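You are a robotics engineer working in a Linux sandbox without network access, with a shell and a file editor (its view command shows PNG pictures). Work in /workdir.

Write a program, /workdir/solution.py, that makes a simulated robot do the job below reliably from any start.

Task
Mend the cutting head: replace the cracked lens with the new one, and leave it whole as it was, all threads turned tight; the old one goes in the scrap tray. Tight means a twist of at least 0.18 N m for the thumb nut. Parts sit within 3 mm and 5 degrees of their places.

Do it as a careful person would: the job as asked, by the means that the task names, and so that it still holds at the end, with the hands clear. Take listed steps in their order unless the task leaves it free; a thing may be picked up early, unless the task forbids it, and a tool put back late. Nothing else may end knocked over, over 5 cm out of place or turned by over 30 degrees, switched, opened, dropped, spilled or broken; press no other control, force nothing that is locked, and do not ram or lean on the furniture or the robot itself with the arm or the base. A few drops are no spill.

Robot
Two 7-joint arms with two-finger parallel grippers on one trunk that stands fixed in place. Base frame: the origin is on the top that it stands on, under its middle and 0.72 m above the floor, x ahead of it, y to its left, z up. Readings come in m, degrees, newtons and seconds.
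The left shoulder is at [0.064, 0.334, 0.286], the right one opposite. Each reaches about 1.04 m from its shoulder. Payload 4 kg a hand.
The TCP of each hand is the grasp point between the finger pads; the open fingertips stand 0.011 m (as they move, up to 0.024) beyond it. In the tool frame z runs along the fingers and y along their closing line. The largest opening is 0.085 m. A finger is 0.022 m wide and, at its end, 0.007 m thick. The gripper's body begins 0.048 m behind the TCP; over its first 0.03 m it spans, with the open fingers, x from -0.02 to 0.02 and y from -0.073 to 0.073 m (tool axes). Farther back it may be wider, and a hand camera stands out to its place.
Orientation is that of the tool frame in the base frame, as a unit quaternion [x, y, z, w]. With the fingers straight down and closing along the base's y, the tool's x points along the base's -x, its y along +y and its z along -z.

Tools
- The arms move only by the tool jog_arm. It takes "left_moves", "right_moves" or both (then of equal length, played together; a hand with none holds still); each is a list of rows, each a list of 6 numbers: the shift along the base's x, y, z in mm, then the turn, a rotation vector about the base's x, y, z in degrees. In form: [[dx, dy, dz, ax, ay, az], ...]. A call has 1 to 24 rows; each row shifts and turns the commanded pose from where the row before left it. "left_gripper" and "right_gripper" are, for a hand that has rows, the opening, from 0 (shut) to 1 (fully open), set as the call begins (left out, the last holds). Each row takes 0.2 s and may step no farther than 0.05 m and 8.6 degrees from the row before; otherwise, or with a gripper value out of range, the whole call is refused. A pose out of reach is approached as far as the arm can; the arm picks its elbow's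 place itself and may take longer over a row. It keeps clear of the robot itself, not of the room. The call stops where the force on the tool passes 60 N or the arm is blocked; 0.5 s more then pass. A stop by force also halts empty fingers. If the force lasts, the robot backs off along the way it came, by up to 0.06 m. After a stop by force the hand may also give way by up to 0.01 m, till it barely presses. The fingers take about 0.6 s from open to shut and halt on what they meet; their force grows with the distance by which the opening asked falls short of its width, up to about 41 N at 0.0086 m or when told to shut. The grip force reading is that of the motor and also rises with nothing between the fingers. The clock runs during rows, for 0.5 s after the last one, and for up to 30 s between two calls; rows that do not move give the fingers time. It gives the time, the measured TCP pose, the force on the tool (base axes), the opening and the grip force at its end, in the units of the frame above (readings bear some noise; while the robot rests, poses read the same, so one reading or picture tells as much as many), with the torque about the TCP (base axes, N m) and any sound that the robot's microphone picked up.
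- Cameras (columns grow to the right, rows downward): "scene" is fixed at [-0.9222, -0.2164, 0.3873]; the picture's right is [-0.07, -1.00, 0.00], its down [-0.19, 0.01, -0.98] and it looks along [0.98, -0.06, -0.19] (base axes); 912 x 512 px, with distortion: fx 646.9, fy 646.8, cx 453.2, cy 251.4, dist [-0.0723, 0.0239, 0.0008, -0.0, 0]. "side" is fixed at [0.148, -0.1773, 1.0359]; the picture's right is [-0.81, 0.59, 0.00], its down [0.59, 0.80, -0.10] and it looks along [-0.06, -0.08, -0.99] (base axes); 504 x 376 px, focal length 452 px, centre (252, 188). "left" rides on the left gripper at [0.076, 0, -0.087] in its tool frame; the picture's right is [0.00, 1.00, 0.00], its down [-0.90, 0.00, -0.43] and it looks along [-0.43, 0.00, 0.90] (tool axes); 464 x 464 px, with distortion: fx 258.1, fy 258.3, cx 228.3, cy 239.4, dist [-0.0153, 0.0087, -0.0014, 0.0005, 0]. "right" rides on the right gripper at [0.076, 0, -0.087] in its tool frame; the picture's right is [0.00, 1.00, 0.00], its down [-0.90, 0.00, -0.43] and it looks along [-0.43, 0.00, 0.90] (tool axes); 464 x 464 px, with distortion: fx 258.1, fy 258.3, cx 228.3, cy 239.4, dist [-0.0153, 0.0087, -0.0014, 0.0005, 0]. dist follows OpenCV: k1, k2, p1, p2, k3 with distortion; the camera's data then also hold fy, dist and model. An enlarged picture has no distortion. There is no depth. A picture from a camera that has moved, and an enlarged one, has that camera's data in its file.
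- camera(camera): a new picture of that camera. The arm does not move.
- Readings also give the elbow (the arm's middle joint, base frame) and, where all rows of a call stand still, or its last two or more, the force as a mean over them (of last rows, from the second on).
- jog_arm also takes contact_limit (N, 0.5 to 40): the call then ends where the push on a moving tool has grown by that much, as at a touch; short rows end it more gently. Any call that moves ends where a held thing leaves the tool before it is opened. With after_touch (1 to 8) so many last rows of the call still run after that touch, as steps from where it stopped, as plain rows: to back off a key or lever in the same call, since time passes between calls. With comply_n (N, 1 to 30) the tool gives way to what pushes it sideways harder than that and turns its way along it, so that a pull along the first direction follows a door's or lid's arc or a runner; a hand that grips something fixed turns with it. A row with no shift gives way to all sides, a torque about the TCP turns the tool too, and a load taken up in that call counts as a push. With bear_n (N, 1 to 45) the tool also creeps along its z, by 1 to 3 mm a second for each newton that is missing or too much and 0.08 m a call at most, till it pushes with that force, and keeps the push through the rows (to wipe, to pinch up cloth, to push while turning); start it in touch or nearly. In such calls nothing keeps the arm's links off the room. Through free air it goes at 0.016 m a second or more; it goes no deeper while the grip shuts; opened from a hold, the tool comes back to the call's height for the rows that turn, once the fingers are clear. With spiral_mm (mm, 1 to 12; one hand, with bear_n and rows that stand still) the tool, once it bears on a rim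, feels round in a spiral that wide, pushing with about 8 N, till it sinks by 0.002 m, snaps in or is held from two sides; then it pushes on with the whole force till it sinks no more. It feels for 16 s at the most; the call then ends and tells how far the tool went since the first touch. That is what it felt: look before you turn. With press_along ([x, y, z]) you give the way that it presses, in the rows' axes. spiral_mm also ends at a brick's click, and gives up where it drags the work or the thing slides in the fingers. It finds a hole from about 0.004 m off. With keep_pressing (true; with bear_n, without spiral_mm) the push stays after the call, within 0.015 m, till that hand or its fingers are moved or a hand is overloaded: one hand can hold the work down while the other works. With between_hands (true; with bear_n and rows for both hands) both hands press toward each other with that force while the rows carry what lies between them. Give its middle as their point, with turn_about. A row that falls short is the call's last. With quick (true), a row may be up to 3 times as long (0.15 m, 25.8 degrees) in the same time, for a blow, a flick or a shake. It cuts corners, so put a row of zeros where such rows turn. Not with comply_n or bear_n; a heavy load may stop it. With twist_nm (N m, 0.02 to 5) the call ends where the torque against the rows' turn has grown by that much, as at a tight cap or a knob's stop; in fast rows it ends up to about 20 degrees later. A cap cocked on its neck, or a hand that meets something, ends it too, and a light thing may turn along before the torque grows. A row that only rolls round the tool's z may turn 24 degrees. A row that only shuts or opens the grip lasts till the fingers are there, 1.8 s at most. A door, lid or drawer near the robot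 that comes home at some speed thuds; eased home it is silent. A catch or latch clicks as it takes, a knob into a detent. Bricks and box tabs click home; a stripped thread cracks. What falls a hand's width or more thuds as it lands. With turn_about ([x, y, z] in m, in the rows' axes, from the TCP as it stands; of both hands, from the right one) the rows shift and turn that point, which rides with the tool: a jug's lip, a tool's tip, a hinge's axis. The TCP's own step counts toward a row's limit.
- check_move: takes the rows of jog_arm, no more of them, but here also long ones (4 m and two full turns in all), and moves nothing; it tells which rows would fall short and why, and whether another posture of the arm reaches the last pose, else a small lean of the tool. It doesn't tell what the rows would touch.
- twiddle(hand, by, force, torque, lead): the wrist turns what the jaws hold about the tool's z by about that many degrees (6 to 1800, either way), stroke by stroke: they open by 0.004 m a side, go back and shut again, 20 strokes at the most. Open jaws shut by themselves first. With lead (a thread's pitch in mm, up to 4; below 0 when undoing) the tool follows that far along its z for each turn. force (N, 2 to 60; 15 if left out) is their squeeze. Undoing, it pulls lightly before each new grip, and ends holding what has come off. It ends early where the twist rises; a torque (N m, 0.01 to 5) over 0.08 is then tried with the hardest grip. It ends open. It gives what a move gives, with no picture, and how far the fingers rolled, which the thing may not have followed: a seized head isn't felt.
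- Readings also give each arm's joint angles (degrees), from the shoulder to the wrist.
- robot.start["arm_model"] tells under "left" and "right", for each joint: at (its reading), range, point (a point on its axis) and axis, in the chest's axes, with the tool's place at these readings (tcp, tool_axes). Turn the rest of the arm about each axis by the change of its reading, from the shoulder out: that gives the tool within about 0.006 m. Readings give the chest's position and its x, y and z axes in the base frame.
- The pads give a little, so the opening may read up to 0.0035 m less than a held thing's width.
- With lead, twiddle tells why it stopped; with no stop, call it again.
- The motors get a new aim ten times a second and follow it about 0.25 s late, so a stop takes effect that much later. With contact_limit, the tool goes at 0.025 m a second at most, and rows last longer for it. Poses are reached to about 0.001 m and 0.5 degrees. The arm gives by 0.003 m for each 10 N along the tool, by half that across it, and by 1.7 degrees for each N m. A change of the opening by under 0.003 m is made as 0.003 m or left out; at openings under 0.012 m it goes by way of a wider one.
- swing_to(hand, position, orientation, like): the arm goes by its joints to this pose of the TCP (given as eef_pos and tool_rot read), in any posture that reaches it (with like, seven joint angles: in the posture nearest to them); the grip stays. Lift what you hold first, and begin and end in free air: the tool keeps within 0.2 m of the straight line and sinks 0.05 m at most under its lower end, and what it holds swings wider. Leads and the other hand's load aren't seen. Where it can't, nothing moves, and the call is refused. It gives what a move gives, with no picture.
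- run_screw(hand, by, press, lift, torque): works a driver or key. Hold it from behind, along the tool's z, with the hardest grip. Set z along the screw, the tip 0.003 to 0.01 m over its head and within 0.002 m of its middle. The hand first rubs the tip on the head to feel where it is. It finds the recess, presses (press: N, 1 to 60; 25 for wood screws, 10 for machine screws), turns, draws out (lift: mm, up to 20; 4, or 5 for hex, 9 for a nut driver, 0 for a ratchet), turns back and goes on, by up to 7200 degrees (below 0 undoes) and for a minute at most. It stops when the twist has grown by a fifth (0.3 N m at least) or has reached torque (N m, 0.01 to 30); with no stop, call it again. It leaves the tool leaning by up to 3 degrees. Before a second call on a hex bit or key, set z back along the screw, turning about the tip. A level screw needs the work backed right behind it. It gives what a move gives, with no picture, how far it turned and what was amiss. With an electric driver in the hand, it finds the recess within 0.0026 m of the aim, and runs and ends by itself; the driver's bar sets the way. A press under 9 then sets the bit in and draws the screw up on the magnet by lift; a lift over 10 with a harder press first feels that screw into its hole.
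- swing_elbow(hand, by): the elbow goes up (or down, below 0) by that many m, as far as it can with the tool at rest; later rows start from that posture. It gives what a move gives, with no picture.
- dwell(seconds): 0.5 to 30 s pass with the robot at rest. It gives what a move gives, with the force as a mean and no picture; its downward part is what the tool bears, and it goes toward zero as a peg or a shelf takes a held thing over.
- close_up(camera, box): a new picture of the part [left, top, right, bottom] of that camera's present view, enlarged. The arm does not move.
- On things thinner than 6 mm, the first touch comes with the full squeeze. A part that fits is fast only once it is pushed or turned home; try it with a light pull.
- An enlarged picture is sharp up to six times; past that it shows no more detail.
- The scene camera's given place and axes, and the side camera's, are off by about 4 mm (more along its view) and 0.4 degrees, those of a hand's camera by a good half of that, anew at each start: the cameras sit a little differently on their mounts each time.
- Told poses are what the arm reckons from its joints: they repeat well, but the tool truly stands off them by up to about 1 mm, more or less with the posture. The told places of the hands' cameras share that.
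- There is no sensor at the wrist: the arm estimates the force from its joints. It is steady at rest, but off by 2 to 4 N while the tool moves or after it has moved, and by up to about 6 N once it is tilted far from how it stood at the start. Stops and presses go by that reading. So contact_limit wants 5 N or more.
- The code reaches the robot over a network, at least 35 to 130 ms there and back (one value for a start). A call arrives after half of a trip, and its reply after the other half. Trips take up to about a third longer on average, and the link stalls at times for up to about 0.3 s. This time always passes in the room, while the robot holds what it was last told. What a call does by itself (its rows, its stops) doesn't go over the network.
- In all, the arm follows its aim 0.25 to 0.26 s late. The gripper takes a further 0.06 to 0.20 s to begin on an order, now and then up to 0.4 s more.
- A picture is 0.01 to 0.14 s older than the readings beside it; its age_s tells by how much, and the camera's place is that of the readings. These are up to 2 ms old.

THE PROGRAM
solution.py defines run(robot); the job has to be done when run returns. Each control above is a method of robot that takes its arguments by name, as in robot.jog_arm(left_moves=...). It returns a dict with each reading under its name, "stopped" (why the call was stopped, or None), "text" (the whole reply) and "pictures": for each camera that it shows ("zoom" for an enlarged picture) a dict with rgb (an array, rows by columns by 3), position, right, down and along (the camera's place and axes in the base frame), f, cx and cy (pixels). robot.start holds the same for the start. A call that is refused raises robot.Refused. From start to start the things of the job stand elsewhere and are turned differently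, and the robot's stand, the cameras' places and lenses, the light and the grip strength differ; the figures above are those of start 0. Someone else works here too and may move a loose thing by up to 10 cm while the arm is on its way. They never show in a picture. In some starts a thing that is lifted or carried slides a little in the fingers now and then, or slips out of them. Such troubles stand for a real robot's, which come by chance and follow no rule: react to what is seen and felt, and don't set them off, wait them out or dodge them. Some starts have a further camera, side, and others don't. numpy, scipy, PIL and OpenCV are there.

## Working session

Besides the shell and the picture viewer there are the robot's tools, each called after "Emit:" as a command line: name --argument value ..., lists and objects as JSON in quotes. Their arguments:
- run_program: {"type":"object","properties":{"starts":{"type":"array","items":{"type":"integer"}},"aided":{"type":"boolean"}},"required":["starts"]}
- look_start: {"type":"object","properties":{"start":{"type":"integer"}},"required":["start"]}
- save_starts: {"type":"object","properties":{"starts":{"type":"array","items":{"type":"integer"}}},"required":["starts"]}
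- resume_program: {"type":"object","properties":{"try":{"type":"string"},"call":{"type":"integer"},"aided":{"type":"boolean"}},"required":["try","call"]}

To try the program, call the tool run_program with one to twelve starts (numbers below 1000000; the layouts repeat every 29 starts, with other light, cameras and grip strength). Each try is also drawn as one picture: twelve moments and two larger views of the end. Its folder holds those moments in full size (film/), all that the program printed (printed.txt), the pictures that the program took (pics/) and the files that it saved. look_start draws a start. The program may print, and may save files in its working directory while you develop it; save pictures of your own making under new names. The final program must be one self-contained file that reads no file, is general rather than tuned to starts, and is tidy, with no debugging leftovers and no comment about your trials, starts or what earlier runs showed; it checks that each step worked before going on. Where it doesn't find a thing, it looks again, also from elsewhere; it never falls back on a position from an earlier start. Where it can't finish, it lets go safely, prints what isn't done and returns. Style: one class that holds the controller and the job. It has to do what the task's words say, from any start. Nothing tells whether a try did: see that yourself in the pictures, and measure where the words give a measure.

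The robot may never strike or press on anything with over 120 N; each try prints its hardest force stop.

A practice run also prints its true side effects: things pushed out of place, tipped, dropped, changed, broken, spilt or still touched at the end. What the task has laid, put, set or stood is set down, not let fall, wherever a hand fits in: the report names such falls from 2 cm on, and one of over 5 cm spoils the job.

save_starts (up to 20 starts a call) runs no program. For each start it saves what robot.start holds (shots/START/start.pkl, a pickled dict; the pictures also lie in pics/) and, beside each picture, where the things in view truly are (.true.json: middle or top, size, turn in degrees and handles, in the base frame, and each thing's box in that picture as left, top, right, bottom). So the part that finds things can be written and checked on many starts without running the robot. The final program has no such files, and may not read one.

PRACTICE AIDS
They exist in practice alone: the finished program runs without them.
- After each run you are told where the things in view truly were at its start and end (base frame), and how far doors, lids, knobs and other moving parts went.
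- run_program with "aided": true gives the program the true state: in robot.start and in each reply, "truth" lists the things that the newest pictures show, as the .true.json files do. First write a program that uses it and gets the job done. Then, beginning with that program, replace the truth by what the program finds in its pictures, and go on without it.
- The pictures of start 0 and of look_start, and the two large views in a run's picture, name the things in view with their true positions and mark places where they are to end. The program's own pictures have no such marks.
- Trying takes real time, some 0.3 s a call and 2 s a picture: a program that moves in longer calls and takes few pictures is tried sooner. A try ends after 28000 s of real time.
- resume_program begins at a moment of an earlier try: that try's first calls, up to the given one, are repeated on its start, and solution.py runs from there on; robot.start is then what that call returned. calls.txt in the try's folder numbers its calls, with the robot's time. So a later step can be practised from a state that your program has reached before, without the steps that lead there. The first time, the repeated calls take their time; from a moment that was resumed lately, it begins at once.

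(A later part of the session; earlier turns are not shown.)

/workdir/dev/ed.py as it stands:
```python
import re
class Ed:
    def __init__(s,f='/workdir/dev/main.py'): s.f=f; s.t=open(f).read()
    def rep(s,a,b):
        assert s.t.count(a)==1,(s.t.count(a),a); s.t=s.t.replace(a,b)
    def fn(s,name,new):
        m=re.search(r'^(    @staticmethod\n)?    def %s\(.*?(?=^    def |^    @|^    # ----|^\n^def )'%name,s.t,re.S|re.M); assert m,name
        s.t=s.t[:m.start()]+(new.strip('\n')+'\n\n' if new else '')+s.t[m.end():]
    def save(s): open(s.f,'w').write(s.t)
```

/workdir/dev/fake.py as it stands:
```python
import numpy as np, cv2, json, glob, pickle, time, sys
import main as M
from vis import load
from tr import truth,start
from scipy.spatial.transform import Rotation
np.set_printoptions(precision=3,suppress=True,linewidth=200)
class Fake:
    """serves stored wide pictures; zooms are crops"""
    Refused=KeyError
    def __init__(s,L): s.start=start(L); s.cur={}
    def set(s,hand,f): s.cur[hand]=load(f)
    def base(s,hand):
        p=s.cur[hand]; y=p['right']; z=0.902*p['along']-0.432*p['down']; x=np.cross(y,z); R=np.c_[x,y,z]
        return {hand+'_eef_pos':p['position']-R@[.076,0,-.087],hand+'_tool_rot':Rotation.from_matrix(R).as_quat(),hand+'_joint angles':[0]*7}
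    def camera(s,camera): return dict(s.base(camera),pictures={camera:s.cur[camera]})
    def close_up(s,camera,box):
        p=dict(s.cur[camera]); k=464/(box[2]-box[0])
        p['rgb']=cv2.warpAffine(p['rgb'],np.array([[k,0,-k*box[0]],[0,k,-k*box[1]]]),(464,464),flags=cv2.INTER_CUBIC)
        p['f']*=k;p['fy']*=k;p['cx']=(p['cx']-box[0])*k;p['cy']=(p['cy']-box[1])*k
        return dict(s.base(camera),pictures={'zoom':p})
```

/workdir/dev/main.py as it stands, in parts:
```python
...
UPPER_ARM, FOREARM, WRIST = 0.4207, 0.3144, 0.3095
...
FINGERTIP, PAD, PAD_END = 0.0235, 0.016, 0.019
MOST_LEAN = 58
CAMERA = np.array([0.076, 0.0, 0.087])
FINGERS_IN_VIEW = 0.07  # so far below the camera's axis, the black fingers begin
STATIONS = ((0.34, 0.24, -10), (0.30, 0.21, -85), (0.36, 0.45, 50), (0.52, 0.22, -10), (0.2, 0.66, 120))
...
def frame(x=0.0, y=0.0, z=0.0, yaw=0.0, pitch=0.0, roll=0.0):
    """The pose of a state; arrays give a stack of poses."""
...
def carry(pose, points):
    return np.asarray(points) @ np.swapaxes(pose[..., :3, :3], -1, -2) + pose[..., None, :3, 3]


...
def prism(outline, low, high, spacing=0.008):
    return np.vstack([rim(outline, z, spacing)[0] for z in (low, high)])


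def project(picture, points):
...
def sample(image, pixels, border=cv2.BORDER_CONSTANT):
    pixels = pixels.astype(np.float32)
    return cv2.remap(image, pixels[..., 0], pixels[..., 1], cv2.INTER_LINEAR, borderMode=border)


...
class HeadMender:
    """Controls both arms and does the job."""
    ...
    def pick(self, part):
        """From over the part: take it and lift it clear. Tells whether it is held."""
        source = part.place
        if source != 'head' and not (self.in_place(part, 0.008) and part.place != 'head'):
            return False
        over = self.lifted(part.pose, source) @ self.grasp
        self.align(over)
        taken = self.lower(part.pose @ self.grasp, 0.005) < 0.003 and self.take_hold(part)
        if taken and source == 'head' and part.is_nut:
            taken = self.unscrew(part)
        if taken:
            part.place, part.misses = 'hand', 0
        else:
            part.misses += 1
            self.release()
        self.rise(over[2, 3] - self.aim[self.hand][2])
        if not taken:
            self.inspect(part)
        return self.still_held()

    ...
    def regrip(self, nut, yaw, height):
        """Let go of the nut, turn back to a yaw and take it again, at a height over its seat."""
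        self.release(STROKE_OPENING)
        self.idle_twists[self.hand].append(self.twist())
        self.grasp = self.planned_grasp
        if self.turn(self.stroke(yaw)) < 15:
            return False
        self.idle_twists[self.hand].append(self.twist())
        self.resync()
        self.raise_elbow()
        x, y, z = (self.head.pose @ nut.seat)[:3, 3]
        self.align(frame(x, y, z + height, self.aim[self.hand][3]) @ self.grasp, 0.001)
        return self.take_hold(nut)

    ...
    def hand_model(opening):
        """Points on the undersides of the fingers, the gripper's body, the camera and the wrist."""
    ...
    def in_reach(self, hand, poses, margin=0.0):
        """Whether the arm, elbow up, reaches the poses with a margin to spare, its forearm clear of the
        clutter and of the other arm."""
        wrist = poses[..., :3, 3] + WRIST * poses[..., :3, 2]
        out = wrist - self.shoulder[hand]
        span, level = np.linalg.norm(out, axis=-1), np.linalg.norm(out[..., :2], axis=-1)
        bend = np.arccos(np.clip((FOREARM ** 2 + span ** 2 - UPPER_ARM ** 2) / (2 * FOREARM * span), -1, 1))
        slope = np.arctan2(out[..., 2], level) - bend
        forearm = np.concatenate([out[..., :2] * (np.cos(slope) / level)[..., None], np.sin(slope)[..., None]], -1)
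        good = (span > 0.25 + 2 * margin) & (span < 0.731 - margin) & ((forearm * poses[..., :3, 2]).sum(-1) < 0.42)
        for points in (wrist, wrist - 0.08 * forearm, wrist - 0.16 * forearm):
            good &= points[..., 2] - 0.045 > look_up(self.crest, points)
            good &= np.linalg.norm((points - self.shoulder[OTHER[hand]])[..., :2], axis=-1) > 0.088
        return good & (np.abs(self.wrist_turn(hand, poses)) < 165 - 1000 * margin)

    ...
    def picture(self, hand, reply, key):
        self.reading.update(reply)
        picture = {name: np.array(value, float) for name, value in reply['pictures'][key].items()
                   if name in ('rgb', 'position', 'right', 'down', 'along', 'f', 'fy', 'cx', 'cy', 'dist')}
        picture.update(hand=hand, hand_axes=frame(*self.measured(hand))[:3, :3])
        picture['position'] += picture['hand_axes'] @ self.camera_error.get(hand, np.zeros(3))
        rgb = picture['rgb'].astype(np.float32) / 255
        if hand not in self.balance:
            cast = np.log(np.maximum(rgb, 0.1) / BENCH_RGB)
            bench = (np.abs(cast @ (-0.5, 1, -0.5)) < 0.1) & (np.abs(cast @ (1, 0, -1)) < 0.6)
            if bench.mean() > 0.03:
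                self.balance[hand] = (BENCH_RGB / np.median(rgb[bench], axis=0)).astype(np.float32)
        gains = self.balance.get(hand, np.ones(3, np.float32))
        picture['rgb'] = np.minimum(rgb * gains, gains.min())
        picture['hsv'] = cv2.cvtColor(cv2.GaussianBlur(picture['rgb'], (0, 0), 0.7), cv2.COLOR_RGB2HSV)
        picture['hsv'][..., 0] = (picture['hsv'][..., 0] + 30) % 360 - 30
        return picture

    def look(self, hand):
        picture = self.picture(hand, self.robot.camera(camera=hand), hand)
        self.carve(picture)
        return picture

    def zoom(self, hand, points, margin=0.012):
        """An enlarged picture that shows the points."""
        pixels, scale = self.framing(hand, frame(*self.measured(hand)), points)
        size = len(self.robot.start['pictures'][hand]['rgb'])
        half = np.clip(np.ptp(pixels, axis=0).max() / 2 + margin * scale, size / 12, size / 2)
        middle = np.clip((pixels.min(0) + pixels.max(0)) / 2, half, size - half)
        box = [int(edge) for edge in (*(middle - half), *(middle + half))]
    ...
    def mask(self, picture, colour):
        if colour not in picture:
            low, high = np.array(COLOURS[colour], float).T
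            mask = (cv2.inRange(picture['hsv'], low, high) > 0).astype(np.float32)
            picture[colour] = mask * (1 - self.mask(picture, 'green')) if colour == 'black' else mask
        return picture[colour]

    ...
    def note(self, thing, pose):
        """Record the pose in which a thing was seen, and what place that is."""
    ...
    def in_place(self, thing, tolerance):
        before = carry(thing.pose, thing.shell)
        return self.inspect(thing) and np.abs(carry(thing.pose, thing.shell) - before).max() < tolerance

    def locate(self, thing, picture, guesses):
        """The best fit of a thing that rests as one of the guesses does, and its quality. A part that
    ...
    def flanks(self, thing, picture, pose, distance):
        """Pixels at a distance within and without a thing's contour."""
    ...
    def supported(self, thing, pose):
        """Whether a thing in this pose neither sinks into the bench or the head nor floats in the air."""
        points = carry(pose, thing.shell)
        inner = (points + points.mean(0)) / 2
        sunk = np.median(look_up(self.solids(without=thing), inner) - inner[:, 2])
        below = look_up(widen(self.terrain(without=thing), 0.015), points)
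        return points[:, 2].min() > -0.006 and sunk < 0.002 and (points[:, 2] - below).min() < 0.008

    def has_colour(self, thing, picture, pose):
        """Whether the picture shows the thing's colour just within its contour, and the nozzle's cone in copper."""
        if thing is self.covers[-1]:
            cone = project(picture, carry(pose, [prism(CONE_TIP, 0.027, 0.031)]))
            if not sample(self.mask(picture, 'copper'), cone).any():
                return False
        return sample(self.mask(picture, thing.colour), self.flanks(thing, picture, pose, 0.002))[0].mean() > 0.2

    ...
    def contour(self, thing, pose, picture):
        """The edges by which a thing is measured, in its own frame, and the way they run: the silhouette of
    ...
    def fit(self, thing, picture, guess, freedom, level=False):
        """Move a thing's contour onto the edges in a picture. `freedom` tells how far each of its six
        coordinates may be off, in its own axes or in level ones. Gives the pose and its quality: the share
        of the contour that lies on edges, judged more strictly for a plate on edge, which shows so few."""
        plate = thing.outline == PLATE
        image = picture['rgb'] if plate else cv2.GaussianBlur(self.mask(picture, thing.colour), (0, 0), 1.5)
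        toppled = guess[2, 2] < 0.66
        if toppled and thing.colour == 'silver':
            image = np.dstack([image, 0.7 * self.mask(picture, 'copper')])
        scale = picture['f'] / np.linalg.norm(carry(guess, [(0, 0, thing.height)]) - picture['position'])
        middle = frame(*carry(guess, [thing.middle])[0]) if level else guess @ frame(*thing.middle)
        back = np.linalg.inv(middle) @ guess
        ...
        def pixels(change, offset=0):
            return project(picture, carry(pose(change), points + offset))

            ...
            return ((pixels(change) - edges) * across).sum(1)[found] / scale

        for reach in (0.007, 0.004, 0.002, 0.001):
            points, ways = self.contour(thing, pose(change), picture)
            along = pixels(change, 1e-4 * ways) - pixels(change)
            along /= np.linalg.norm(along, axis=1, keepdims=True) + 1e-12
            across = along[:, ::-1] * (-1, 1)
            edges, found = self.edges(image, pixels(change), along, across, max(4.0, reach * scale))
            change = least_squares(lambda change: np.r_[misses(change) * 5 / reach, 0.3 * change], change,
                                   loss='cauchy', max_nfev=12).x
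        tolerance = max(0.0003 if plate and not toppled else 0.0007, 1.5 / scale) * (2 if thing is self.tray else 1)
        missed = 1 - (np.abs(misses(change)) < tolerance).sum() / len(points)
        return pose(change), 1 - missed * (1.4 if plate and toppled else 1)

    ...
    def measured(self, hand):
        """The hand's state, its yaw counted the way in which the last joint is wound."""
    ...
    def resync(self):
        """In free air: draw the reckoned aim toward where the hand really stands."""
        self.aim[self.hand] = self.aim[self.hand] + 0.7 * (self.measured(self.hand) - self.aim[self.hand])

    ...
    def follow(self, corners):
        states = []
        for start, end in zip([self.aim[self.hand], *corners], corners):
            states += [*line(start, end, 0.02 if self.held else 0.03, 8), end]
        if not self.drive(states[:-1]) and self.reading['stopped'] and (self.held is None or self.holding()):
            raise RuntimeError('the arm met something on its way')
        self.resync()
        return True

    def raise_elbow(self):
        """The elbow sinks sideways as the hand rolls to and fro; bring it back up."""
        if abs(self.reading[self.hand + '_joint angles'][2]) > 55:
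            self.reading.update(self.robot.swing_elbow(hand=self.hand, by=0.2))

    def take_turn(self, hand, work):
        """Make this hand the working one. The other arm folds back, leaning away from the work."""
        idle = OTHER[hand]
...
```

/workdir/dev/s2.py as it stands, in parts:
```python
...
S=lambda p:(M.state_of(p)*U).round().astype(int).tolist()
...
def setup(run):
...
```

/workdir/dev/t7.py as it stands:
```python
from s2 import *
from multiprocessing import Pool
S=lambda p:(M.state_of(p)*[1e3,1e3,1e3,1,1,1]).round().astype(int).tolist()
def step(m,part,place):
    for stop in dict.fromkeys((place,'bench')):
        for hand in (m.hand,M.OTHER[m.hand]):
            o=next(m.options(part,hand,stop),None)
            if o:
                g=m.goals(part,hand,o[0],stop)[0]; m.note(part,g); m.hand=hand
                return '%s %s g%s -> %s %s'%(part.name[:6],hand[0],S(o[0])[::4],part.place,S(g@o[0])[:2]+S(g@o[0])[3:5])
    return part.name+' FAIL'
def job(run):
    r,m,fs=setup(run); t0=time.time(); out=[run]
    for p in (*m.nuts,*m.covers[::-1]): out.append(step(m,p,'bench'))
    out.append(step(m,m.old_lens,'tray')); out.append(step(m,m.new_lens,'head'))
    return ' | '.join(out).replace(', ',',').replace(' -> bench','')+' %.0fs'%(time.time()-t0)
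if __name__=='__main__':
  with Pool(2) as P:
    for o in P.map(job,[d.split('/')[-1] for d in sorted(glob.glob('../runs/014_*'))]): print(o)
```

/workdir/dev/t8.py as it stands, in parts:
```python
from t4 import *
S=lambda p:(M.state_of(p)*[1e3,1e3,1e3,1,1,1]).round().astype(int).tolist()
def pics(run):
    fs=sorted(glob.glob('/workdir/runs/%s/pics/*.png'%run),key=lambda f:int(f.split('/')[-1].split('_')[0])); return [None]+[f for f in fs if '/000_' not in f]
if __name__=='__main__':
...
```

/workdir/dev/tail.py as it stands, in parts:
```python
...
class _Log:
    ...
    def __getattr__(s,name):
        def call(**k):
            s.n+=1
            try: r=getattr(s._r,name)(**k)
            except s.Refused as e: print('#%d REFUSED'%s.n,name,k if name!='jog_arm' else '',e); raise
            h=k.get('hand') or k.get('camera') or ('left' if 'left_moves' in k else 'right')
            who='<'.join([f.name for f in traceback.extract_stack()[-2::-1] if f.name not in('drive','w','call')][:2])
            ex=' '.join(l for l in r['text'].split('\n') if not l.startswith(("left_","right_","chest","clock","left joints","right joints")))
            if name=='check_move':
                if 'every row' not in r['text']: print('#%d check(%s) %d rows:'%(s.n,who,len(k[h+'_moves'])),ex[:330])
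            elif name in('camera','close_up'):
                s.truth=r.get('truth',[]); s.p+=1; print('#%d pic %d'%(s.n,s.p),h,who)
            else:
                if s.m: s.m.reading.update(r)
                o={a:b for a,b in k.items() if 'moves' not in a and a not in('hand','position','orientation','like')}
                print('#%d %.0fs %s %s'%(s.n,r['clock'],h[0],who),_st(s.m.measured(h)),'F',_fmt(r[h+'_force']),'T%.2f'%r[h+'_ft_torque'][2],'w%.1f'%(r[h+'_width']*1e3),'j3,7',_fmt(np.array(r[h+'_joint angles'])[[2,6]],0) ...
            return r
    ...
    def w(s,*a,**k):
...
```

View /tmp/m.png

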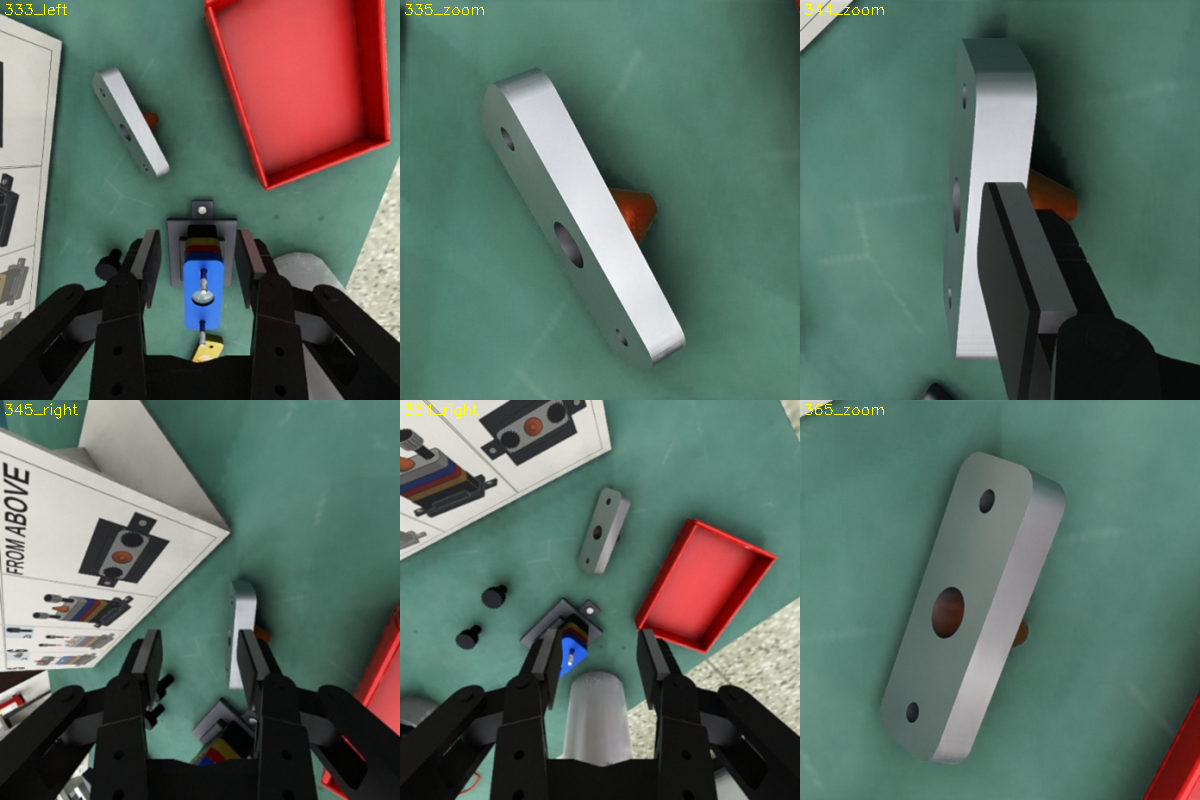

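```bash
cd /workdir/dev; sed -n 1,25p vis.py; cat t10.py | head -30; grep "measure_head" ../runs/029_start168/log.txt | cut -c1-200; grep "locate p[23][0-9] \|pic [23][0-9] " ../runs/029_start168/log.txt | cut -c1-110 | head -50
```

```text
import numpy as np, cv2, json, glob
from scipy.optimize import least_squares
from scipy.ndimage import gaussian_filter1d
from scipy.spatial.transform import Rotation
def load(f):
    p=json.load(open(f[:-4]+'.json')); p={k:(np.array(v) if isinstance(v,list) else v) for k,v in p.items()}
    p['rgb']=cv2.imread(f)[:,:,::-1].copy(); return p
def frame(at=(0,0,0),yaw=0.,pitch=0.,roll=0.):
    T=np.eye(4); T[:3,:3]=Rotation.from_euler('ZYX',[yaw,pitch,roll],degrees=True).as_matrix(); T[:3,3]=at; return T
def carry(T,P): return np.asarray(P)@T[:3,:3].T+T[:3,3]
def project(pic,P):
    d=np.asarray(P)-pic['position']; z=np.maximum(d@pic['along'],1e-3)
    x,y=d@pic['right']/z,d@pic['down']/z
    k1,k2,p1,p2,k3=pic.get('dist',np.zeros(5)); r=np.minimum(x*x+y*y,2.5)
    g=1+r*(k1+r*(k2+r*k3))
    x,y=x*g+2*p1*x*y+p2*(r+2*x*x),y*g+p1*(r+2*y*y)+2*p2*x*y
    return np.stack([pic['cx']+pic['f']*x,pic['cy']+pic.get('fy',pic['f'])*y],-1)
def sample(img,uv):
    uv=np.asarray(uv,np.float32)
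    return cv2.remap(img,uv[...,0],uv[...,1],cv2.INTER_LINEAR,borderMode=cv2.BORDER_REPLICATE)
def plate_outline(th,cr=0.008,hr=0.0034,L=0.046,W=0.018,holes=True):
    P=[];N=[]
    for sx,sy,a0 in((1,1,0),(-1,1,90),(-1,-1,180),(1,-1,270)):
        for a in np.radians(a0+np.array([10,33,57,80])):
            n=[np.cos(a),np.sin(a)]; P.append([sx*(L-cr)+cr*n[0],sy*(W-cr)+cr*n[1]]); N.append(n)
from t8 import *
om=M.HeadMender.mask
def variant(thr,sig):
    def mask(s,p,c):
        if c!='black' or thr is None: return om(s,p,c)
        g=cv2.GaussianBlur(p['rgb']@np.float32((-.5,1,-.5)),(0,0),sig)
        return (p['hsv'][...,2]<0.3).astype(np.float32)*(g<thr)
    return mask
D=[]
for d in sorted(glob.glob('../runs/01[45]_*')):
    run=d.split('/')[-1]; log=open(d+'/log.txt').read(); P=pics(run); L=int(run.split('start')[1])%29
    r=Fake(L); m=M.HeadMender(r); g=re.search(r'measure_head \[(.*?)\] cam \[(.*?)\]',log); m.hand='left'
    m.camera_error['left']=np.array(g.group(2).split(),float)/1e3
    r.set('left',P[1]); m.look('left')
    for g in re.finditer(r'> (locate|fit) p(\d+) \w+ thumb nut \[(.*?)\] q([\d.]+)',log):
        if float(g.group(4))<0.58 or not re.search(r'pic %s left'%g.group(2),log): continue
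        pose=M.frame(*np.array(g.group(3).split(),float)/[1e3,1e3,1e3,1,1,1]); r.set('left',P[int(g.group(2))]); z=m.picture('left',dict(pictures={'zoom':r.cur['left']}),'zoom')
        z['position']=r.cur['left']['position']*1.0
        hs=np.array(re.findall(r'\ds l \S+ \[(.*?)\]',log[:g.start()])[-1].split(),float)/[1e3,1e3,1e3,1,1,1]; H=M.frame(*hs); z['position']+=H[:3,:3]@m.camera_error['left']
        kind=('lying' if abs(pose[2,2])<.9 else 'stand') if g.group(1)=='locate' else 'held' if 'measure_grasp' in log[g.end():g.end()+130] else 'seat'
        D.append((kind,m,z,pose,H))
for thr,sig in ():
    M.HeadMender.mask=variant(thr,sig); R={}
    for kind,m,z,pose,H in D:
        n=m.nuts[0]; m.held=n if kind=='held' else None; m.grasp=np.linalg.inv(pose)@H
        p,q=m.fit(n,z,pose,(0.003,0.001,0.0003,1,0,0)) if kind=='held' else m.fit(n,z,pose,(.0002,.0002,.004,0,0,0)) if kind=='seat' else m.fit(n,z,pose,(.005,.005,0,10,0,0),level=True)
        R.setdefault(kind,[]).append((q,np.linalg.norm(p[:3,3]-pose[:3,3])*1e3))
    print(thr,sig,' | '.join('%s n%d q%s d%.1f'%(k,len(v),np.percentile(np.array(v)[:,0],[0,10,50]).round(2),np.percentile(np.array(v)[:,1],90)) for k,v in R.items()))
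M.HeadMender.mask=om
v=[M.sample(m.mask(z,'black'),M.project(z,M.carry(pose,[(m.nuts[0].shell-m.nuts[0].middle)*(0.6,0.6,0.8)+m.nuts[0].middle]))).mean() for kind,m,z,pose,H in D if kind!='held']
#20 pic 10 left look<measure_head
#21 pic 11 left zoom<measure_head
#24 pic 12 left look<measure_head
#25 pic 13 left zoom<measure_head
#28 pic 14 left look<measure_head
#29 pic 15 left zoom<measure_head
   > measure_head [176.8 -275.6 0.0 135.0 -0.0 0.0] cam [0.8 0.7 -0.1] cpu0.7
#303 pic 20 right zoom<inspect
   > locate p20 nozzle block [322.8 -325.0 22.9 -19.7 -0.0 126.4] q0.00 TRUE [322 -343] z-11 yaw160 tilt126 cp
#304 pic 21 right look<search
#305 pic 22 right zoom<find
   > locate p22 nozzle block [314.2 -331.2 0.0 161.9 -0.0 0.0] q0.00 TRUE [322 -343] z-11 yaw160 tilt126 cpu0.
   > locate p22 nozzle block [326.9 -329.0 22.9 -19.7 -0.0 126.4] q0.00 TRUE [322 -343] z-11 yaw160 tilt126 cp
#306 pic 23 right zoom<find
   > locate p23 nozzle block [408.1 -297.5 0.0 113.3 -0.0 0.0] q0.00 TRUE [322 -343] z-11 yaw160 tilt126 cpu0.
   > locate p23 nozzle block [394.4 -335.1 18.1 113.9 -0.0 90.0] q0.00 TRUE [322 -343] z-11 yaw160 tilt126 cpu
#307 pic 24 right zoom<find
   > locate p24 nozzle block [445.5 -309.8 0.0 23.9 -0.0 0.0] q0.00 TRUE [322 -343] z-11 yaw160 tilt126 cpu0.3
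   > locate p24 nozzle block [455.2 -346.6 22.9 -156.0 -0.0 126.4] q0.00 TRUE [322 -343] z-11 yaw160 tilt126 c
#308 pic 25 right zoom<find
   > locate p25 nozzle block [386.7 -248.5 0.0 113.9 -0.0 0.0] q0.00 TRUE [322 -343] z-11 yaw160 tilt126 cpu0.
   > locate p25 nozzle block [378.8 -268.4 22.9 113.8 -0.0 126.4] q0.00 TRUE [322 -343] z-11 yaw160 tilt126 cp
#309 pic 26 right zoom<find
   > locate p26 nozzle block [340.1 -330.5 0.0 147.4 -0.0 0.0] q0.00 TRUE [322 -343] z-11 yaw160 tilt126 cpu0.
   > locate p26 nozzle block [371.0 -377.7 18.1 160.6 -0.0 90.0] q0.00 TRUE [322 -343] z-11 yaw160 tilt126 cpu
#312 pic 27 right look<search
#313 pic 28 right zoom<find
   > locate p28 nozzle block [378.9 -267.5 0.0 118.3 -0.0 0.0] q0.00 TRUE [322 -343] z-11 yaw160 tilt126 cpu0.
   > locate p28 nozzle block [368.2 -262.7 22.9 114.0 -0.0 126.4] q0.00 TRUE [322 -343] z-11 yaw160 tilt126 cp
#314 pic 29 right zoom<find
   > locate p29 nozzle block [395.4 -295.9 0.0 114.0 -0.0 0.0] q0.00 TRUE [322 -343] z-11 yaw160 tilt126 cpu0.
   > locate p29 nozzle block [396.4 -296.4 22.9 114.0 -0.0 126.4] q0.00 TRUE [322 -343] z-11 yaw160 tilt126 cp
#315 pic 30 right zoom<find
   > locate p30 nozzle block [459.1 -333.2 0.0 10.6 -0.0 0.0] q0.00 TRUE [322 -343] z-11 yaw160 tilt126 cpu0.3
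   > locate p30 nozzle block [499.7 -349.0 18.1 -172.5 -0.0 90.0] q0.00 TRUE [322 -343] z-11 yaw160 tilt126 cp
#316 pic 31 right zoom<find
   > locate p31 nozzle block [300.0 -350.5 0.0 154.3 -0.0 0.0] q0.00 TRUE [322 -343] z-11 yaw160 tilt126 cpu0.
   > locate p31 nozzle block [301.3 -370.4 22.9 160.1 -0.0 126.4] q0.00 TRUE [322 -343] z-11 yaw160 tilt126 cp
#317 pic 32 right zoom<find
   > locate p32 nozzle block [520.7 -320.9 0.0 8.8 -0.0 0.0] q0.00 TRUE [322 -343] z-11 yaw160 tilt126 cpu0.3
   > locate p32 nozzle block [491.0 -306.0 22.9 7.6 -0.0 126.4] q0.00 TRUE [322 -343] z-11 yaw160 tilt126 cpu1
#318 pic 33 right zoom<find
   > locate p33 nozzle block [148.7 -340.3 82.0 38.1 -0.0 0.0] q0.00 TRUE [322 -343] z-11 yaw160 tilt126 cpu0.
   > locate p33 nozzle block [171.3 -358.0 94.3 -139.5 -0.0 126.4] q-0.00 TRUE [322 -343] z-11 yaw160 tilt126 
#319 pic 34 right zoom<find
   > locate p34 nozzle block [167.0 -334.9 80.9 20.6 -0.0 0.0] q0.00 TRUE [322 -343] z-11 yaw160 tilt126 cpu0.
   > locate p34 nozzle block [164.0 -359.4 73.3 -164.0 -0.0 126.4] q-0.00 TRUE [322 -343] z-11 yaw160 tilt126 
#322 pic 35 right look<search
#323 pic 36 right zoom<find
   > locate p36 nozzle block [323.2 -351.0 0.0 160.0 -0.0 0.0] q0.12 TRUE [322 -343] z-11 yaw160 tilt126 cpu0.
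   > locate p36 nozzle block [330.6 -331.8 22.9 -20.0 -0.0 126.4] q0.90 TRUE [322 -343] z-11 yaw160 tilt126 cp
#326 pic 37 right zoom<inspect
   > locate p37 nozzle block [325.6 -327.7 22.9 -19.7 -0.0 126.4] q0.00 TRUE [322 -343] z-11 yaw160 tilt126 cp
#327 pic 38 right look<search
#328 pic 39 right zoom<find
   > locate p39 nozzle block [306.5 -321.0 0.0 167.7 -0.0 0.0] q0.00 TRUE [322 -343] z-11 yaw160 tilt126 cpu0.
   > locate p39 nozzle block [329.3 -347.7 18.1 -19.7 -0.0 90.0] q0.00 TRUE [322 -343] z-11 yaw160 tilt126 cpu
```

```bash
cd /workdir; du -sh runs/029_start168/pics runs/029_start171/pics; mkdir -p keep; for d in runs/029_*; do n=${d##*/}; mkdir -p keep/$n; cp $d/log.txt $d/map0.png keep/$n/; mkdir -p keep/$n/im; cp $d/pics/* keep/$n/im/; done; du -sh keep
cd dev; cat > rp.py <<'E'
"""replay of logged locate calls"""
from s2 import *
import os
def pics(run):
    fs=sorted(glob.glob('../keep/%s/im/*.png'%run),key=lambda f:int(f.split('/')[-1].split('_')[0])); return [None]+[f for f in fs if '/000_' not in f]
def cases(run):
    r,m,_=setup(run); P=pics(run); width={'l':.0852,'r':.0852}; hand=None
    for l in open('../runs/%s/log.txt'%run):
        g=re.match(r'#\d+ \d+s (\w) .* w([\d.]+) ',l)
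        if g: width[g.group(1)]=float(g.group(2))/1e3
        g=re.match(r'#\d+ pic (\d+) (\w+) (\S+)',l)
        if g:
            n,hand,who=int(g.group(1)),g.group(2),g.group(3); r.set(hand,P[n]); m.reading[hand+'_width']=width[hand[0]]
            if 'zoom' in who:
                st=last[hand[0]]; pose=V(st); m.reading[hand+'_eef_pos']=pose[:3,3]; m.reading[hand+'_tool_rot']=Rotation.from_matrix(pose[:3,:3]*(1,-1,-1)).as_quat()
                pic=m.picture(hand,dict(pictures={'zoom':r.cur[hand]}),'zoom')
            else: pic=m.picture(hand,r.camera(hand),hand)
        g=re.match(r'#\d+ \d+s (\w) \S+ \[(.*?)\]',l)
        if g: last={**locals().get('last',{}),g.group(1):g.group(2)}; last.setdefault('r',g.group(2))
        g=re.match(r' +> locate p(\d+) (.*?) \[(.*?)\] q([-\d.]+) (?:TRUE \[(.*?)\] z(\S+) yaw(\S+) tilt(\d+))?',l)
        if g and n>9:
            th=[t for t in m.parts+[m.tray,m.head] if t.name==g.group(2)][0]
            yield m,pic,n,who,th,V(g.group(3)),float(g.group(4)),g.groups()[4:]
            if float(g.group(4))>.6: m.note(th,V(g.group(3)))
E
cat > t_.py <<'E'
from rp import *
for m,pic,n,who,th,pose,q,tr in cases('029_start168'):
    if n in(19,20,22,36,37,96) and pose[2,2]<.5:
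        true=V('327.4 -331.6 22.9 -19.7 0 126.4')
        p,qq=m.fit(th,pic,true,(.005,.005,0,10,0,0),level=True); p2,q2=m.fit(th,pic,true,(.005,.005,.005,10,0,0),level=True)
        cone=M.project(pic,M.carry(true,[M.prism(M.CONE_TIP,0.027,0.031)]))
        print(n,q,S(p),round(qq,2),S(p2),round(q2,2),m.supported(th,true),m.has_colour(th,pic,true),M.sample(m.mask(pic,'copper'),cone).mean(),M.sample(m.mask(pic,'silver'),m.flanks(th,pic,true,.002))[0].mean(),np.median(M.sample(pic['hsv'],m.flanks(th,pic,true,.002))[0],axis=0))
print(m.balance)
E
python3 t_.py
```

```text
52M	runs/029_start168/pics
16M	runs/029_start171/pics
212M	keep
19 0.88 [327, -330, 23, -20, 0, 126] 0.88 [327, -330, 23, -20, 0, 126] 0.84 True True 0.7485962 0.6666667 [125.311   0.04    0.746]
20 0.0 [325, -332, 23, -20, 0, 126] 0.29 [326, -333, 23, -20, 0, 126] 0.29 True True 0.40161133 0.44834185 [119.265   0.109   0.394]
22 0.0 [326, -332, 23, -20, 0, 126] 0.4 [324, -326, 12, -20, 0, 126] 0.26 True True 0.5 0.4489796 [118.138   0.115   0.411]
36 0.9 [330, -332, 23, -20, 0, 126] 0.86 [331, -332, 24, -20, 0, 126] 0.9 True True 0.125 0.76572263 [58.284  0.049  0.519]
37 0.0 [324, -332, 23, -20, 0, 126] 0.26 [326, -328, 14, -20, 0, 126] 0.31 True False 0.0 0.42857143 [131.151   0.107   0.425]
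96 0.4 [326, -332, 23, -20, 0, 126] 0.34 [318, -320, 5, -20, 0, 126] 0.26 True True 0.4151001 0.4489796 [119.01    0.105   0.395]
{'left': array([0.877, 0.892, 0.857], dtype=float32), 'right': array([0.905, 0.919, 0.871], dtype=float32)}
```

```bash
cd /workdir/dev; cp main.py old.py; cat > e_.py <<'E'
from ed import Ed
e=Ed()
e.rep('''        picture['hsv'][..., 0] = (picture['hsv'][..., 0] + 30) % 360 - 30
        return picture
''','''        picture['hsv'][..., 0] = (picture['hsv'][..., 0] + 30) % 360 - 30
        picture['fingers'] = self.finger_mask(picture)
        return picture

    def finger_mask(self, picture):
        """Where the hand's own fingers stand in a picture just taken."""
        hand, mask = picture['hand'], np.zeros(picture['rgb'].shape[:2], np.float32)
        opening = self.reading[hand + '_width']
        points = np.maximum(self.hand_model(opening), (-1, opening / 2, -1))
        for side in (1, -1):
            corners = project(picture, carry(frame(*self.measured(hand)), points[points[:, 2] < 0.02] * (1, side, 1)))
            cv2.fillConvexPoly(mask, cv2.convexHull(corners.astype(np.int32)), 1)
        return mask
''')
e.rep('''        of the contour that lies on edges, judged more strictly for a plate on edge, which shows so few."""''',
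'''        of the contour in view that lies on edges, judged more strictly for a plate on edge, which shows so few."""''')
e.rep('''            change = least_squares(''','''            in_view = (sample(picture['fingers'], pixels(change)[None])[0] == 0) | (thing is self.held)
            found &= in_view
            change = least_squares(''')
e.rep('''.sum() / len(points)
''','''.sum() / max(in_view.sum(), 0.6 * len(points))
''')
e.rep('''        if source != 'head' and not (self.in_place(part, 0.008) and part.place != 'head'):
            return False
''','''        if source != 'head' and part.misses < 2 and not (self.in_place(part, 0.008) and part.place != 'head'):
            part.misses += part.place is None
            return False
''')
e.rep('''        """From over the part: take it and lift it clear. Tells whether it is held."""''',
'''        """From over the part: see that it is still there, take it and lift it clear. One that keeps showing
        from elsewhere, but not from here, is felt for. Tells whether it is held."""''')
e.save()
E
python3 e_.py; cat > t_.py <<'E'
from rp import *
ims=[]
for run,ns in (('029_start168',(20,37,96)),('029_start171',(41,49,19))):
  for m,pic,n,who,th,pose,q,tr in cases(run):
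    if n in ns:
        true=V('327.4 -331.6 22.9 -19.7 0 126.4') if '168' in run else pose
        p,qq=m.locate(th,pic,[true]); print(n,q,S(p),round(qq,2))
        im=(pic['rgb'][...,::-1]*255).astype(np.uint8).copy(); im[...,2]=np.where(pic['fingers']>0,np.minimum(im[...,2].astype(int)+60,255),im[...,2])
        for u in M.project(pic,M.carry(p,m.contour(th,p,pic)[0])): cv2.circle(im,tuple(u.astype(int).tolist()),1,(0,255,255),-1)
        ims.append(cv2.resize(im,(400,400)))
cv2.imwrite('/tmp/m.png',np.vstack([np.hstack(ims[:3]),np.hstack(ims[3:6])]))
E
python3 t_.py
```

```text
20 0.0 [326, -334, 23, -20, 0, 126] 0.41
37 0.0 [327, -334, 23, -20, 0, 126] 0.5
96 0.0 [326, -334, 23, -20, 0, 126] 0.55
96 0.4 [326, -334, 23, -20, 0, 126] 0.55
19 1.0 [387, -288, 0, -74, 0, 0] 1.0
41 0.98 [300, -276, 0, -60, 0, 0] 0.97
49 0.98 [321, -174, 6, -22, 65, 51] 0.98
```

View /tmp/m.png

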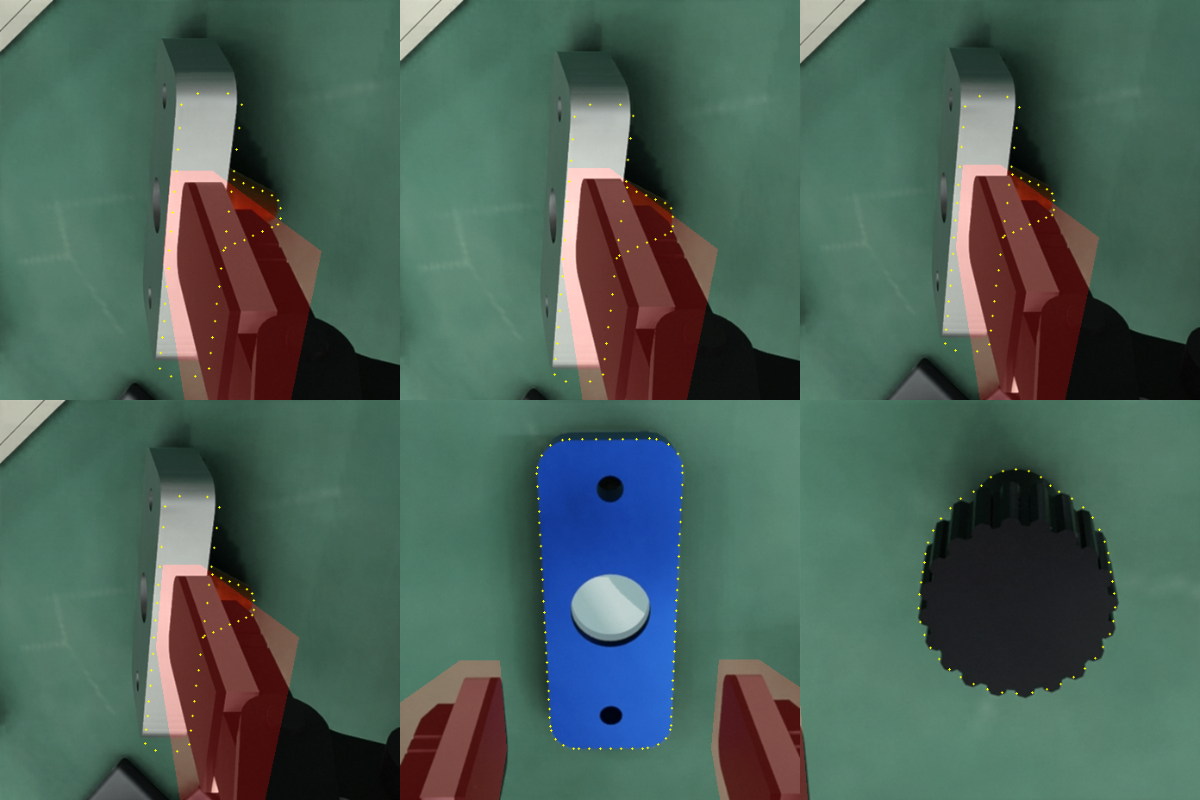

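```bash
cd /workdir/dev; cat > e_.py <<'E'
from ed import Ed
e=Ed()
e.fn('raise_elbow','''
    def raise_elbow(self):
        """The elbow sinks sideways as the hand rolls to and fro; bring it back up, the sooner the lower it is."""
        low = self.reading[self.hand + '_elbow'][2] < LOW_ELBOW
        if abs(self.reading[self.hand + '_joint angles'][2]) > (25 if low else 55):
            self.reading.update(self.robot.swing_elbow(hand=self.hand, by=0.2))
''')
e.rep("MOST_LEAN = 58\n","MOST_LEAN = 58\nLOW_ELBOW = 0.42\n")
e.rep('''            raise RuntimeError('the arm met something on its way')
        self.resync()
''','''            raise RuntimeError('the arm met something on its way')
        self.resync()
        self.raise_elbow()
''')
e.rep('''        """Whether the arm, elbow up, reaches the poses with a margin to spare, its forearm clear of the
        clutter and of the other arm."""''','''        """Whether the arm, elbow up, reaches the poses with a margin to spare, its links clear of the
        clutter and of the other arm."""''')
e.rep('''        for points in (wrist, wrist - 0.08 * forearm, wrist - 0.16 * forearm):
''','''        elbow = wrist - FOREARM * forearm
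        for points in (*np.linspace(wrist, elbow, 5), 0.75 * elbow + 0.25 * self.shoulder[hand]):
''')
e.save()
s=open('tail.py').read()
s=s.replace("[[2,6]],0),","[[2,6]],0),'e%.0f'%(r[h+'_elbow'][2]*100),")
open('tail.py','w').write(s)
E
python3 e_.py; cat lg.sh; cat > t_.py <<'E'
from rp import *
import old
from multiprocessing import Pool
def job(run):
  out=[]
  for m,pic,n,who,th,pose,q,tr in cases(run):
    if '168' in run and n>60: break
    p,qq=m.locate(th,pic,[pose]); f=pic['fingers']; pic['fingers']=0*f; p0,q0=m.locate(th,pic,[pose]); pic['fingers']=f
    out.append((run,n,who,th.name,q,q0,qq,S(p0),S(p),tr))
  return out
with Pool(2) as P: R=sum(P.map(job,sorted(os.listdir('../keep'))),[])
print(len(R))
for r in R:
    if abs(r[5]-r[6])>.06 and max(r[5],r[6])>.3: print(r[0][9:],*r[1:4],np.round(r[4:7],2),r[8],r[9])
E
python3 t_.py
```

```text
sed -E "s/ j3,7 \[[^]]*\]//; s/ cpu0\.[0-9]//; s/-0\.0([] ])/0\1/g; s/ 0\.0([] ])/ 0\1/g; s/ 0\.0([] ])/ 0\1/g; s/  +/ /g; s/stopped in row ([0-9]+) \([a-z]+ hand\): the /r\1 /; s/; the commanded pose.*//; s/on the tool changed by as much as was asked//" "$@" | grep -v "pic "
330
156 23 zoom<inspect scrap tray [0.67 0.68 0.9 ] [361, -354, 0, 106, 0, 0] ('361 -354', '0', '-75', '0')
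156 24 zoom<inspect scrap tray [0.71 0.7  1.  ] [361, -354, 0, 106, 0, 0] ('361 -354', '0', '-75', '0')
163 21 zoom<inspect scrap tray [0.85 0.86 0.98] [353, -437, 0, 161, 0, 0] ('352 -437', '0', '-19', '0')
163 22 zoom<inspect scrap tray [0.94 0.92 1.  ] [353, -437, 0, 161, 0, 0] ('352 -437', '0', '-19', '0')
164 23 zoom<inspect scrap tray [0.75 0.74 0.88] [304, -471, 0, 124, 0, 0] ('305 -471', '0', '-56', '0')
165 22 zoom<inspect scrap tray [0.8  0.8  0.89] [332, 526, 0, 84, 0, 0] ('332 526', '0', '84', '0')
166 21 zoom<inspect scrap tray [0.83 0.83 0.94] [288, -455, 0, 152, 0, 0] ('288 -456', '0', '-28', '0')
166 22 zoom<inspect scrap tray [0.89 0.91 1.  ] [288, -455, 0, 152, 0, 0] ('288 -456', '0', '-28', '0')
167 21 zoom<inspect scrap tray [0.75 0.77 0.83] [291, -432, 0, 149, 0, 0] ('291 -432', '0', '-31', '0')
167 23 zoom<inspect scrap tray [0.77 0.78 0.85] [291, -432, 0, 149, 0, 0] ('291 -432', '0', '-31', '0')
167 24 zoom<inspect scrap tray [0.94 0.92 1.  ] [291, -431, 0, 149, 0, 0] ('291 -432', '0', '-31', '0')
168 20 zoom<inspect nozzle block [0.   0.11 0.41] [326, -334, 23, -20, 0, 126] ('322 -343', '-11', '160', '126')
168 22 zoom<find nozzle block [0.   0.26 0.5 ] [328, -335, 23, -20, 0, 126] ('322 -343', '-11', '160', '126')
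168 37 zoom<inspect nozzle block [0.  0.  0.5] [327, -334, 23, -20, 0, 126] ('322 -343', '-11', '160', '126')
169 21 zoom<inspect scrap tray [0.67 0.67 0.78] [251, -472, 0, 113, 0, 0] ('252 -472', '0', '-67', '0')
169 23 zoom<inspect scrap tray [0.81 0.84 0.93] [251, -472, 0, 113, 0, 0] ('252 -472', '0', '-67', '0')
169 24 zoom<inspect scrap tray [0.91 0.91 0.98] [251, -472, 0, 113, 0, 0] ('252 -472', '0', '-67', '0')
170 22 zoom<inspect scrap tray [0.8  0.78 0.89] [211, -453, 0, 121, 0, 0] ('211 -453', '0', '-59', '0')
170 25 zoom<inspect scrap tray [0.94 0.91 1.  ] [211, -452, 0, 121, 0, 0] ('211 -453', '0', '-59', '0')
171 21 zoom<inspect scrap tray [0.73 0.73 0.83] [211, -446, 0, 127, 0, 0] ('212 -446', '0', '-54', '0')
171 23 zoom<inspect scrap tray [0.79 0.77 0.87] [210, -445, 0, 127, 0, 0] ('212 -446', '0', '-54', '0')
171 24 zoom<inspect scrap tray [0.9  0.92 1.  ] [211, -445, 0, 127, 0, 0] ('212 -446', '0', '-54', '0')
171 44 zoom<find second thumb nut [0.51 0.48 0.35] [321, -174, 6, -77, 75, 0] ('327 -190', '-8', '142', '75')
172 21 zoom<inspect scrap tray [0.79 0.77 0.86] [271, -497, 0, 126, 0, 0] ('271 -498', '0', '-54', '0')
172 22 zoom<inspect scrap tray [0.81 0.79 0.89] [271, -498, 0, 126, 0, 0] ('271 -498', '0', '-54', '0')
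173 27 zoom<inspect scrap tray [0.74 0.74 0.83] [106, 533, 0, 62, 0, 0] ('106 533', '0', '62', '0')
173 28 zoom<inspect scrap tray [0.94 0.91 1.  ] [106, 534, 0, 62, 0, 0] ('106 533', '0', '62', '0')
```

```bash
cd /workdir/dev; cat > t_.py <<'E'
from t7 import *
import old
def job2(run):
    a=job(run).rsplit(' ',1)[0]; keep=M.HeadMender.in_reach; M.HeadMender.in_reach=old.HeadMender.in_reach
    b=job(run).rsplit(' ',1)[0]; M.HeadMender.in_reach=keep
    return run+' same' if a==b else a+'\n'+b
with Pool(2) as P:
    print(*P.map(job2,[d.split('/')[-1] for d in sorted(glob.glob('../runs/02[79]_*')+glob.glob('../runs/022_start1[45]*'))]),sep='; ')
E
python3 t_.py; python3 res.py 029_start168 293 only
```

```text
022_start140 same; 022_start141 same; 022_start142 same; 022_start143 same; 022_start144 same; 022_start145 same; 022_start147 same; 022_start149 same; 022_start150 same; 027_start151 same; 027_start152 same; 027_start153 same; 027_start154 same; 027_start155 same; 027_start156 same; 027_start157 same; 027_start158 same; 027_start159 same; 027_start160 same; 027_start161 same; 027_start162 same; 029_start156 same; 029_start163 same; 029_start164 same; 029_start165 same; 029_start166 same; 029_start167 same; 029_start168 same; 029_start169 same; 029_start170 same; 029_start171 same; 029_start172 same; 029_start173 same
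[('cracked lens', 'head'), ('new lens', 'bench'), ('spacer plate', 'head'), ('window cell', 'head'), ('nozzle block', None), ('first thumb nut', 'bench'), ('second thumb nut', 'bench')]
```

Emit:
resume_program --try "029_start168" --call 293 --aided true

```text
start 168: the program ran to its end; ended at 443 s after 35 calls; force stops 0; side effects: none; picture: runs/030_start168/film.png
truly, at the start (base frame, m): new lens middle [0.028, -0.138, 0.006], turned 119.0 degrees; spacer plate middle [0.177, -0.276, 0.053], turned -45.0 degrees; window cell middle [0.177, -0.276, 0.064], turned -45.0 degrees; nozzle block middle [0.177, -0.276, 0.086], turned -45.0 degrees; thumb nut middle [0.153, -0.252, 0.101], turned -45.0 degrees; thumb nut middle [0.201, -0.3, 0.101], turned -45.0 degrees; cracked lens middle [0.177, -0.276, 0.042], turned -45.0 degrees; scrap top [0.251, -0.462, 0.004], turned -21.0 degrees; leaflet middle [0.412, -0.114, 0.133], turned -66.0 degrees; scrap tray middle [0.251, -0.462, 0.015], turned -21.0 degrees
truly, at the end (base frame, m): new lens middle [0.028, -0.138, 0.006], turned 119.0 degrees; spacer plate middle [0.177, -0.276, 0.053], turned -45.0 degrees; window cell middle [0.176, -0.276, 0.064], turned -45.0 degrees; nozzle block middle [0.147, -0.071, 0.017], turned -140.0 degrees; thumb nut middle [0.25, -0.2, 0.018], turned -178.0 degrees; thumb nut middle [0.188, -0.151, 0.018], turned -147.0 degrees; cracked lens middle [0.177, -0.276, 0.042], turned -45.0 degrees; scrap top [0.251, -0.462, 0.004], turned -21.0 degrees; leaflet middle [0.412, -0.114, 0.133], turned -66.0 degrees
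Not done: the new lens is not on the head; the nozzle block is not on the head; the first thumb nut is not on the head; the second thumb nut is not on the head; the first thumb nut is not tightened; the second thumb nut is not tightened; the cracked lens is not in the scrap tray.
```

```bash
cd /workdir; sh dev/lg.sh runs/030_start168/log.txt | grep -v "q0.00\|q-0" | cut -c1-150 | head -70
```

```text
#1 384s l grip<release [247.3 -339.6 135.9 -44.7 0.2 -0.1] F [-1.3 0.2 1.2] T0.04 w44.0 e46 
 > locate p4 nozzle block [327.0 -330.0 22.9 -19.9 0 126.4] q0.81 TRUE [322 -343] z-11 yaw160 tilt126
 > search nozzle block cpu1.6
#5 391s l follow<travel [340.0 240.3 399.6 -10.0 0.1 0] F [-0.9 -0.7 -0.4] T-0.06 w44.0 e70 
#6 395s l swing<take_turn [38.3 742.6 367.6 72.4 1.3 -0.3] F [0.6 0.2 -0.1] T0.19 w44.0 e67 
#7 401s r swing<take_turn [339.9 -239.2 399.7 9.8 0 -0.2] F [-0.1 -0.8 1.6] T-0.17 w85.3 e71 
#8 402s r grip<take_turn [340.0 -239.3 399.7 10.2 0 -0.2] F [-1.0 -1.6 3.8] T-0.12 w43.7 e71 
#10 406s r follow<travel [348.0 -361.7 96.1 -19.7 -0.1 36.7] F [3.3 -1.7 2.5] T0.43 w43.7 e64 
 > approach nozzle block -> bench via bench grasp [30.0 27.5 7.0 0 0 -90.0]
 > locate p5 nozzle block [326.8 -333.5 22.9 -19.7 0 126.4] q0.65 TRUE [322 -343] z-11 yaw160 tilt126
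#12 408s r glide<align [347.8 -364.1 96.3 -19.7 -0.3 36.6] F [1.5 0.4 2.2] T0.02 w43.7 e64 
#13 411s r lower<pick [347.5 -363.8 40.7 -19.7 0.3 36.6] F [1.4 0 3.7] T0.18 w43.7 e60 
#14 412s r grip<take_hold [347.9 -363.1 42.1 -19.6 0.2 36.4] F [3.2 1.9 5.8] T0.28 w13.9 e60 
#15 414s r rise<pick [348.0 -363.7 96.3 -19.7 0.2 36.1] F [3.2 -0.5 0.3] T0.36 w13.9 e64 
 > pick nozzle block True
#17 420s r follow<travel [195.6 -168.5 233.6 9.2 -0.2 3.6] F [0.4 -0.2 0.5] T-0.04 w13.9 e69 
#18 423s r follow<travel [157.4 -43.1 94.3 45.1 -0.3 -37.9] F [-2.0 -1.3 2.3] T0.03 w13.9 e56 
#19 424s r glide<align [159.0 -42.5 95.3 45.1 0.1 -37.9] F [-1.7 -1.1 0] T0.15 w13.9 e56 
#20 424s r glide<align [159.5 -41.8 94.9 45.1 0.1 -37.9] F [-0.7 -0.7 1.4] T-0.10 w13.9 e56 
#21 428s r lower<set_down [159.3 -41.6 41.5 44.6 0.1 -38.0] F [-2.4 -0.3 1.8] T0.15 w13.9 e52 STOP r12 force 
#22 429s r lower<set_down [159.0 -41.5 41.3 44.6 -0.1 -38.3] F [-2.6 -0.3 1.5] T0.16 w13.9 e52 STOP r1 force 
#23 430s r grip<release [159.1 -41.6 41.3 44.5 -0.1 -38.3] F [-2.4 -0.2 1.4] T0.16 w43.7 e52 
#24 432s r rise<leave [159.5 -41.7 95.7 44.4 -0.1 -38.3] F [-2.0 -0.7 2.3] T0.07 w43.7 e56 
 > put nozzle block bench now None
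 > locate p10 nozzle block [148.5 -69.6 0 40.0 0 0] q0.92 TRUE [147 -71] z0 yaw-140 tilt0
 > search nozzle block cpu3.7
#30 437s r grip<release [159.3 -41.8 95.2 44.6 -0.1 -38.3] F [-1.8 -1.0 2.0] T0.09 w43.7 e56 
#31 440s r rise<withdraw [159.1 -41.6 160.3 44.6 -0.1 -38.2] F [-2.4 0.6 0.6] T-0.01 w43.7 e60 
#33 443s r follow<travel [340.2 -240.1 400.1 10.0 0 0.2] F [1.5 -0.8 2.4] T-0.11 w43.7 e71 
Not done: the new lens is not on the head; the nozzle block is not on the head; the first thumb nut is not on the head; the second thumb nut is not on
```

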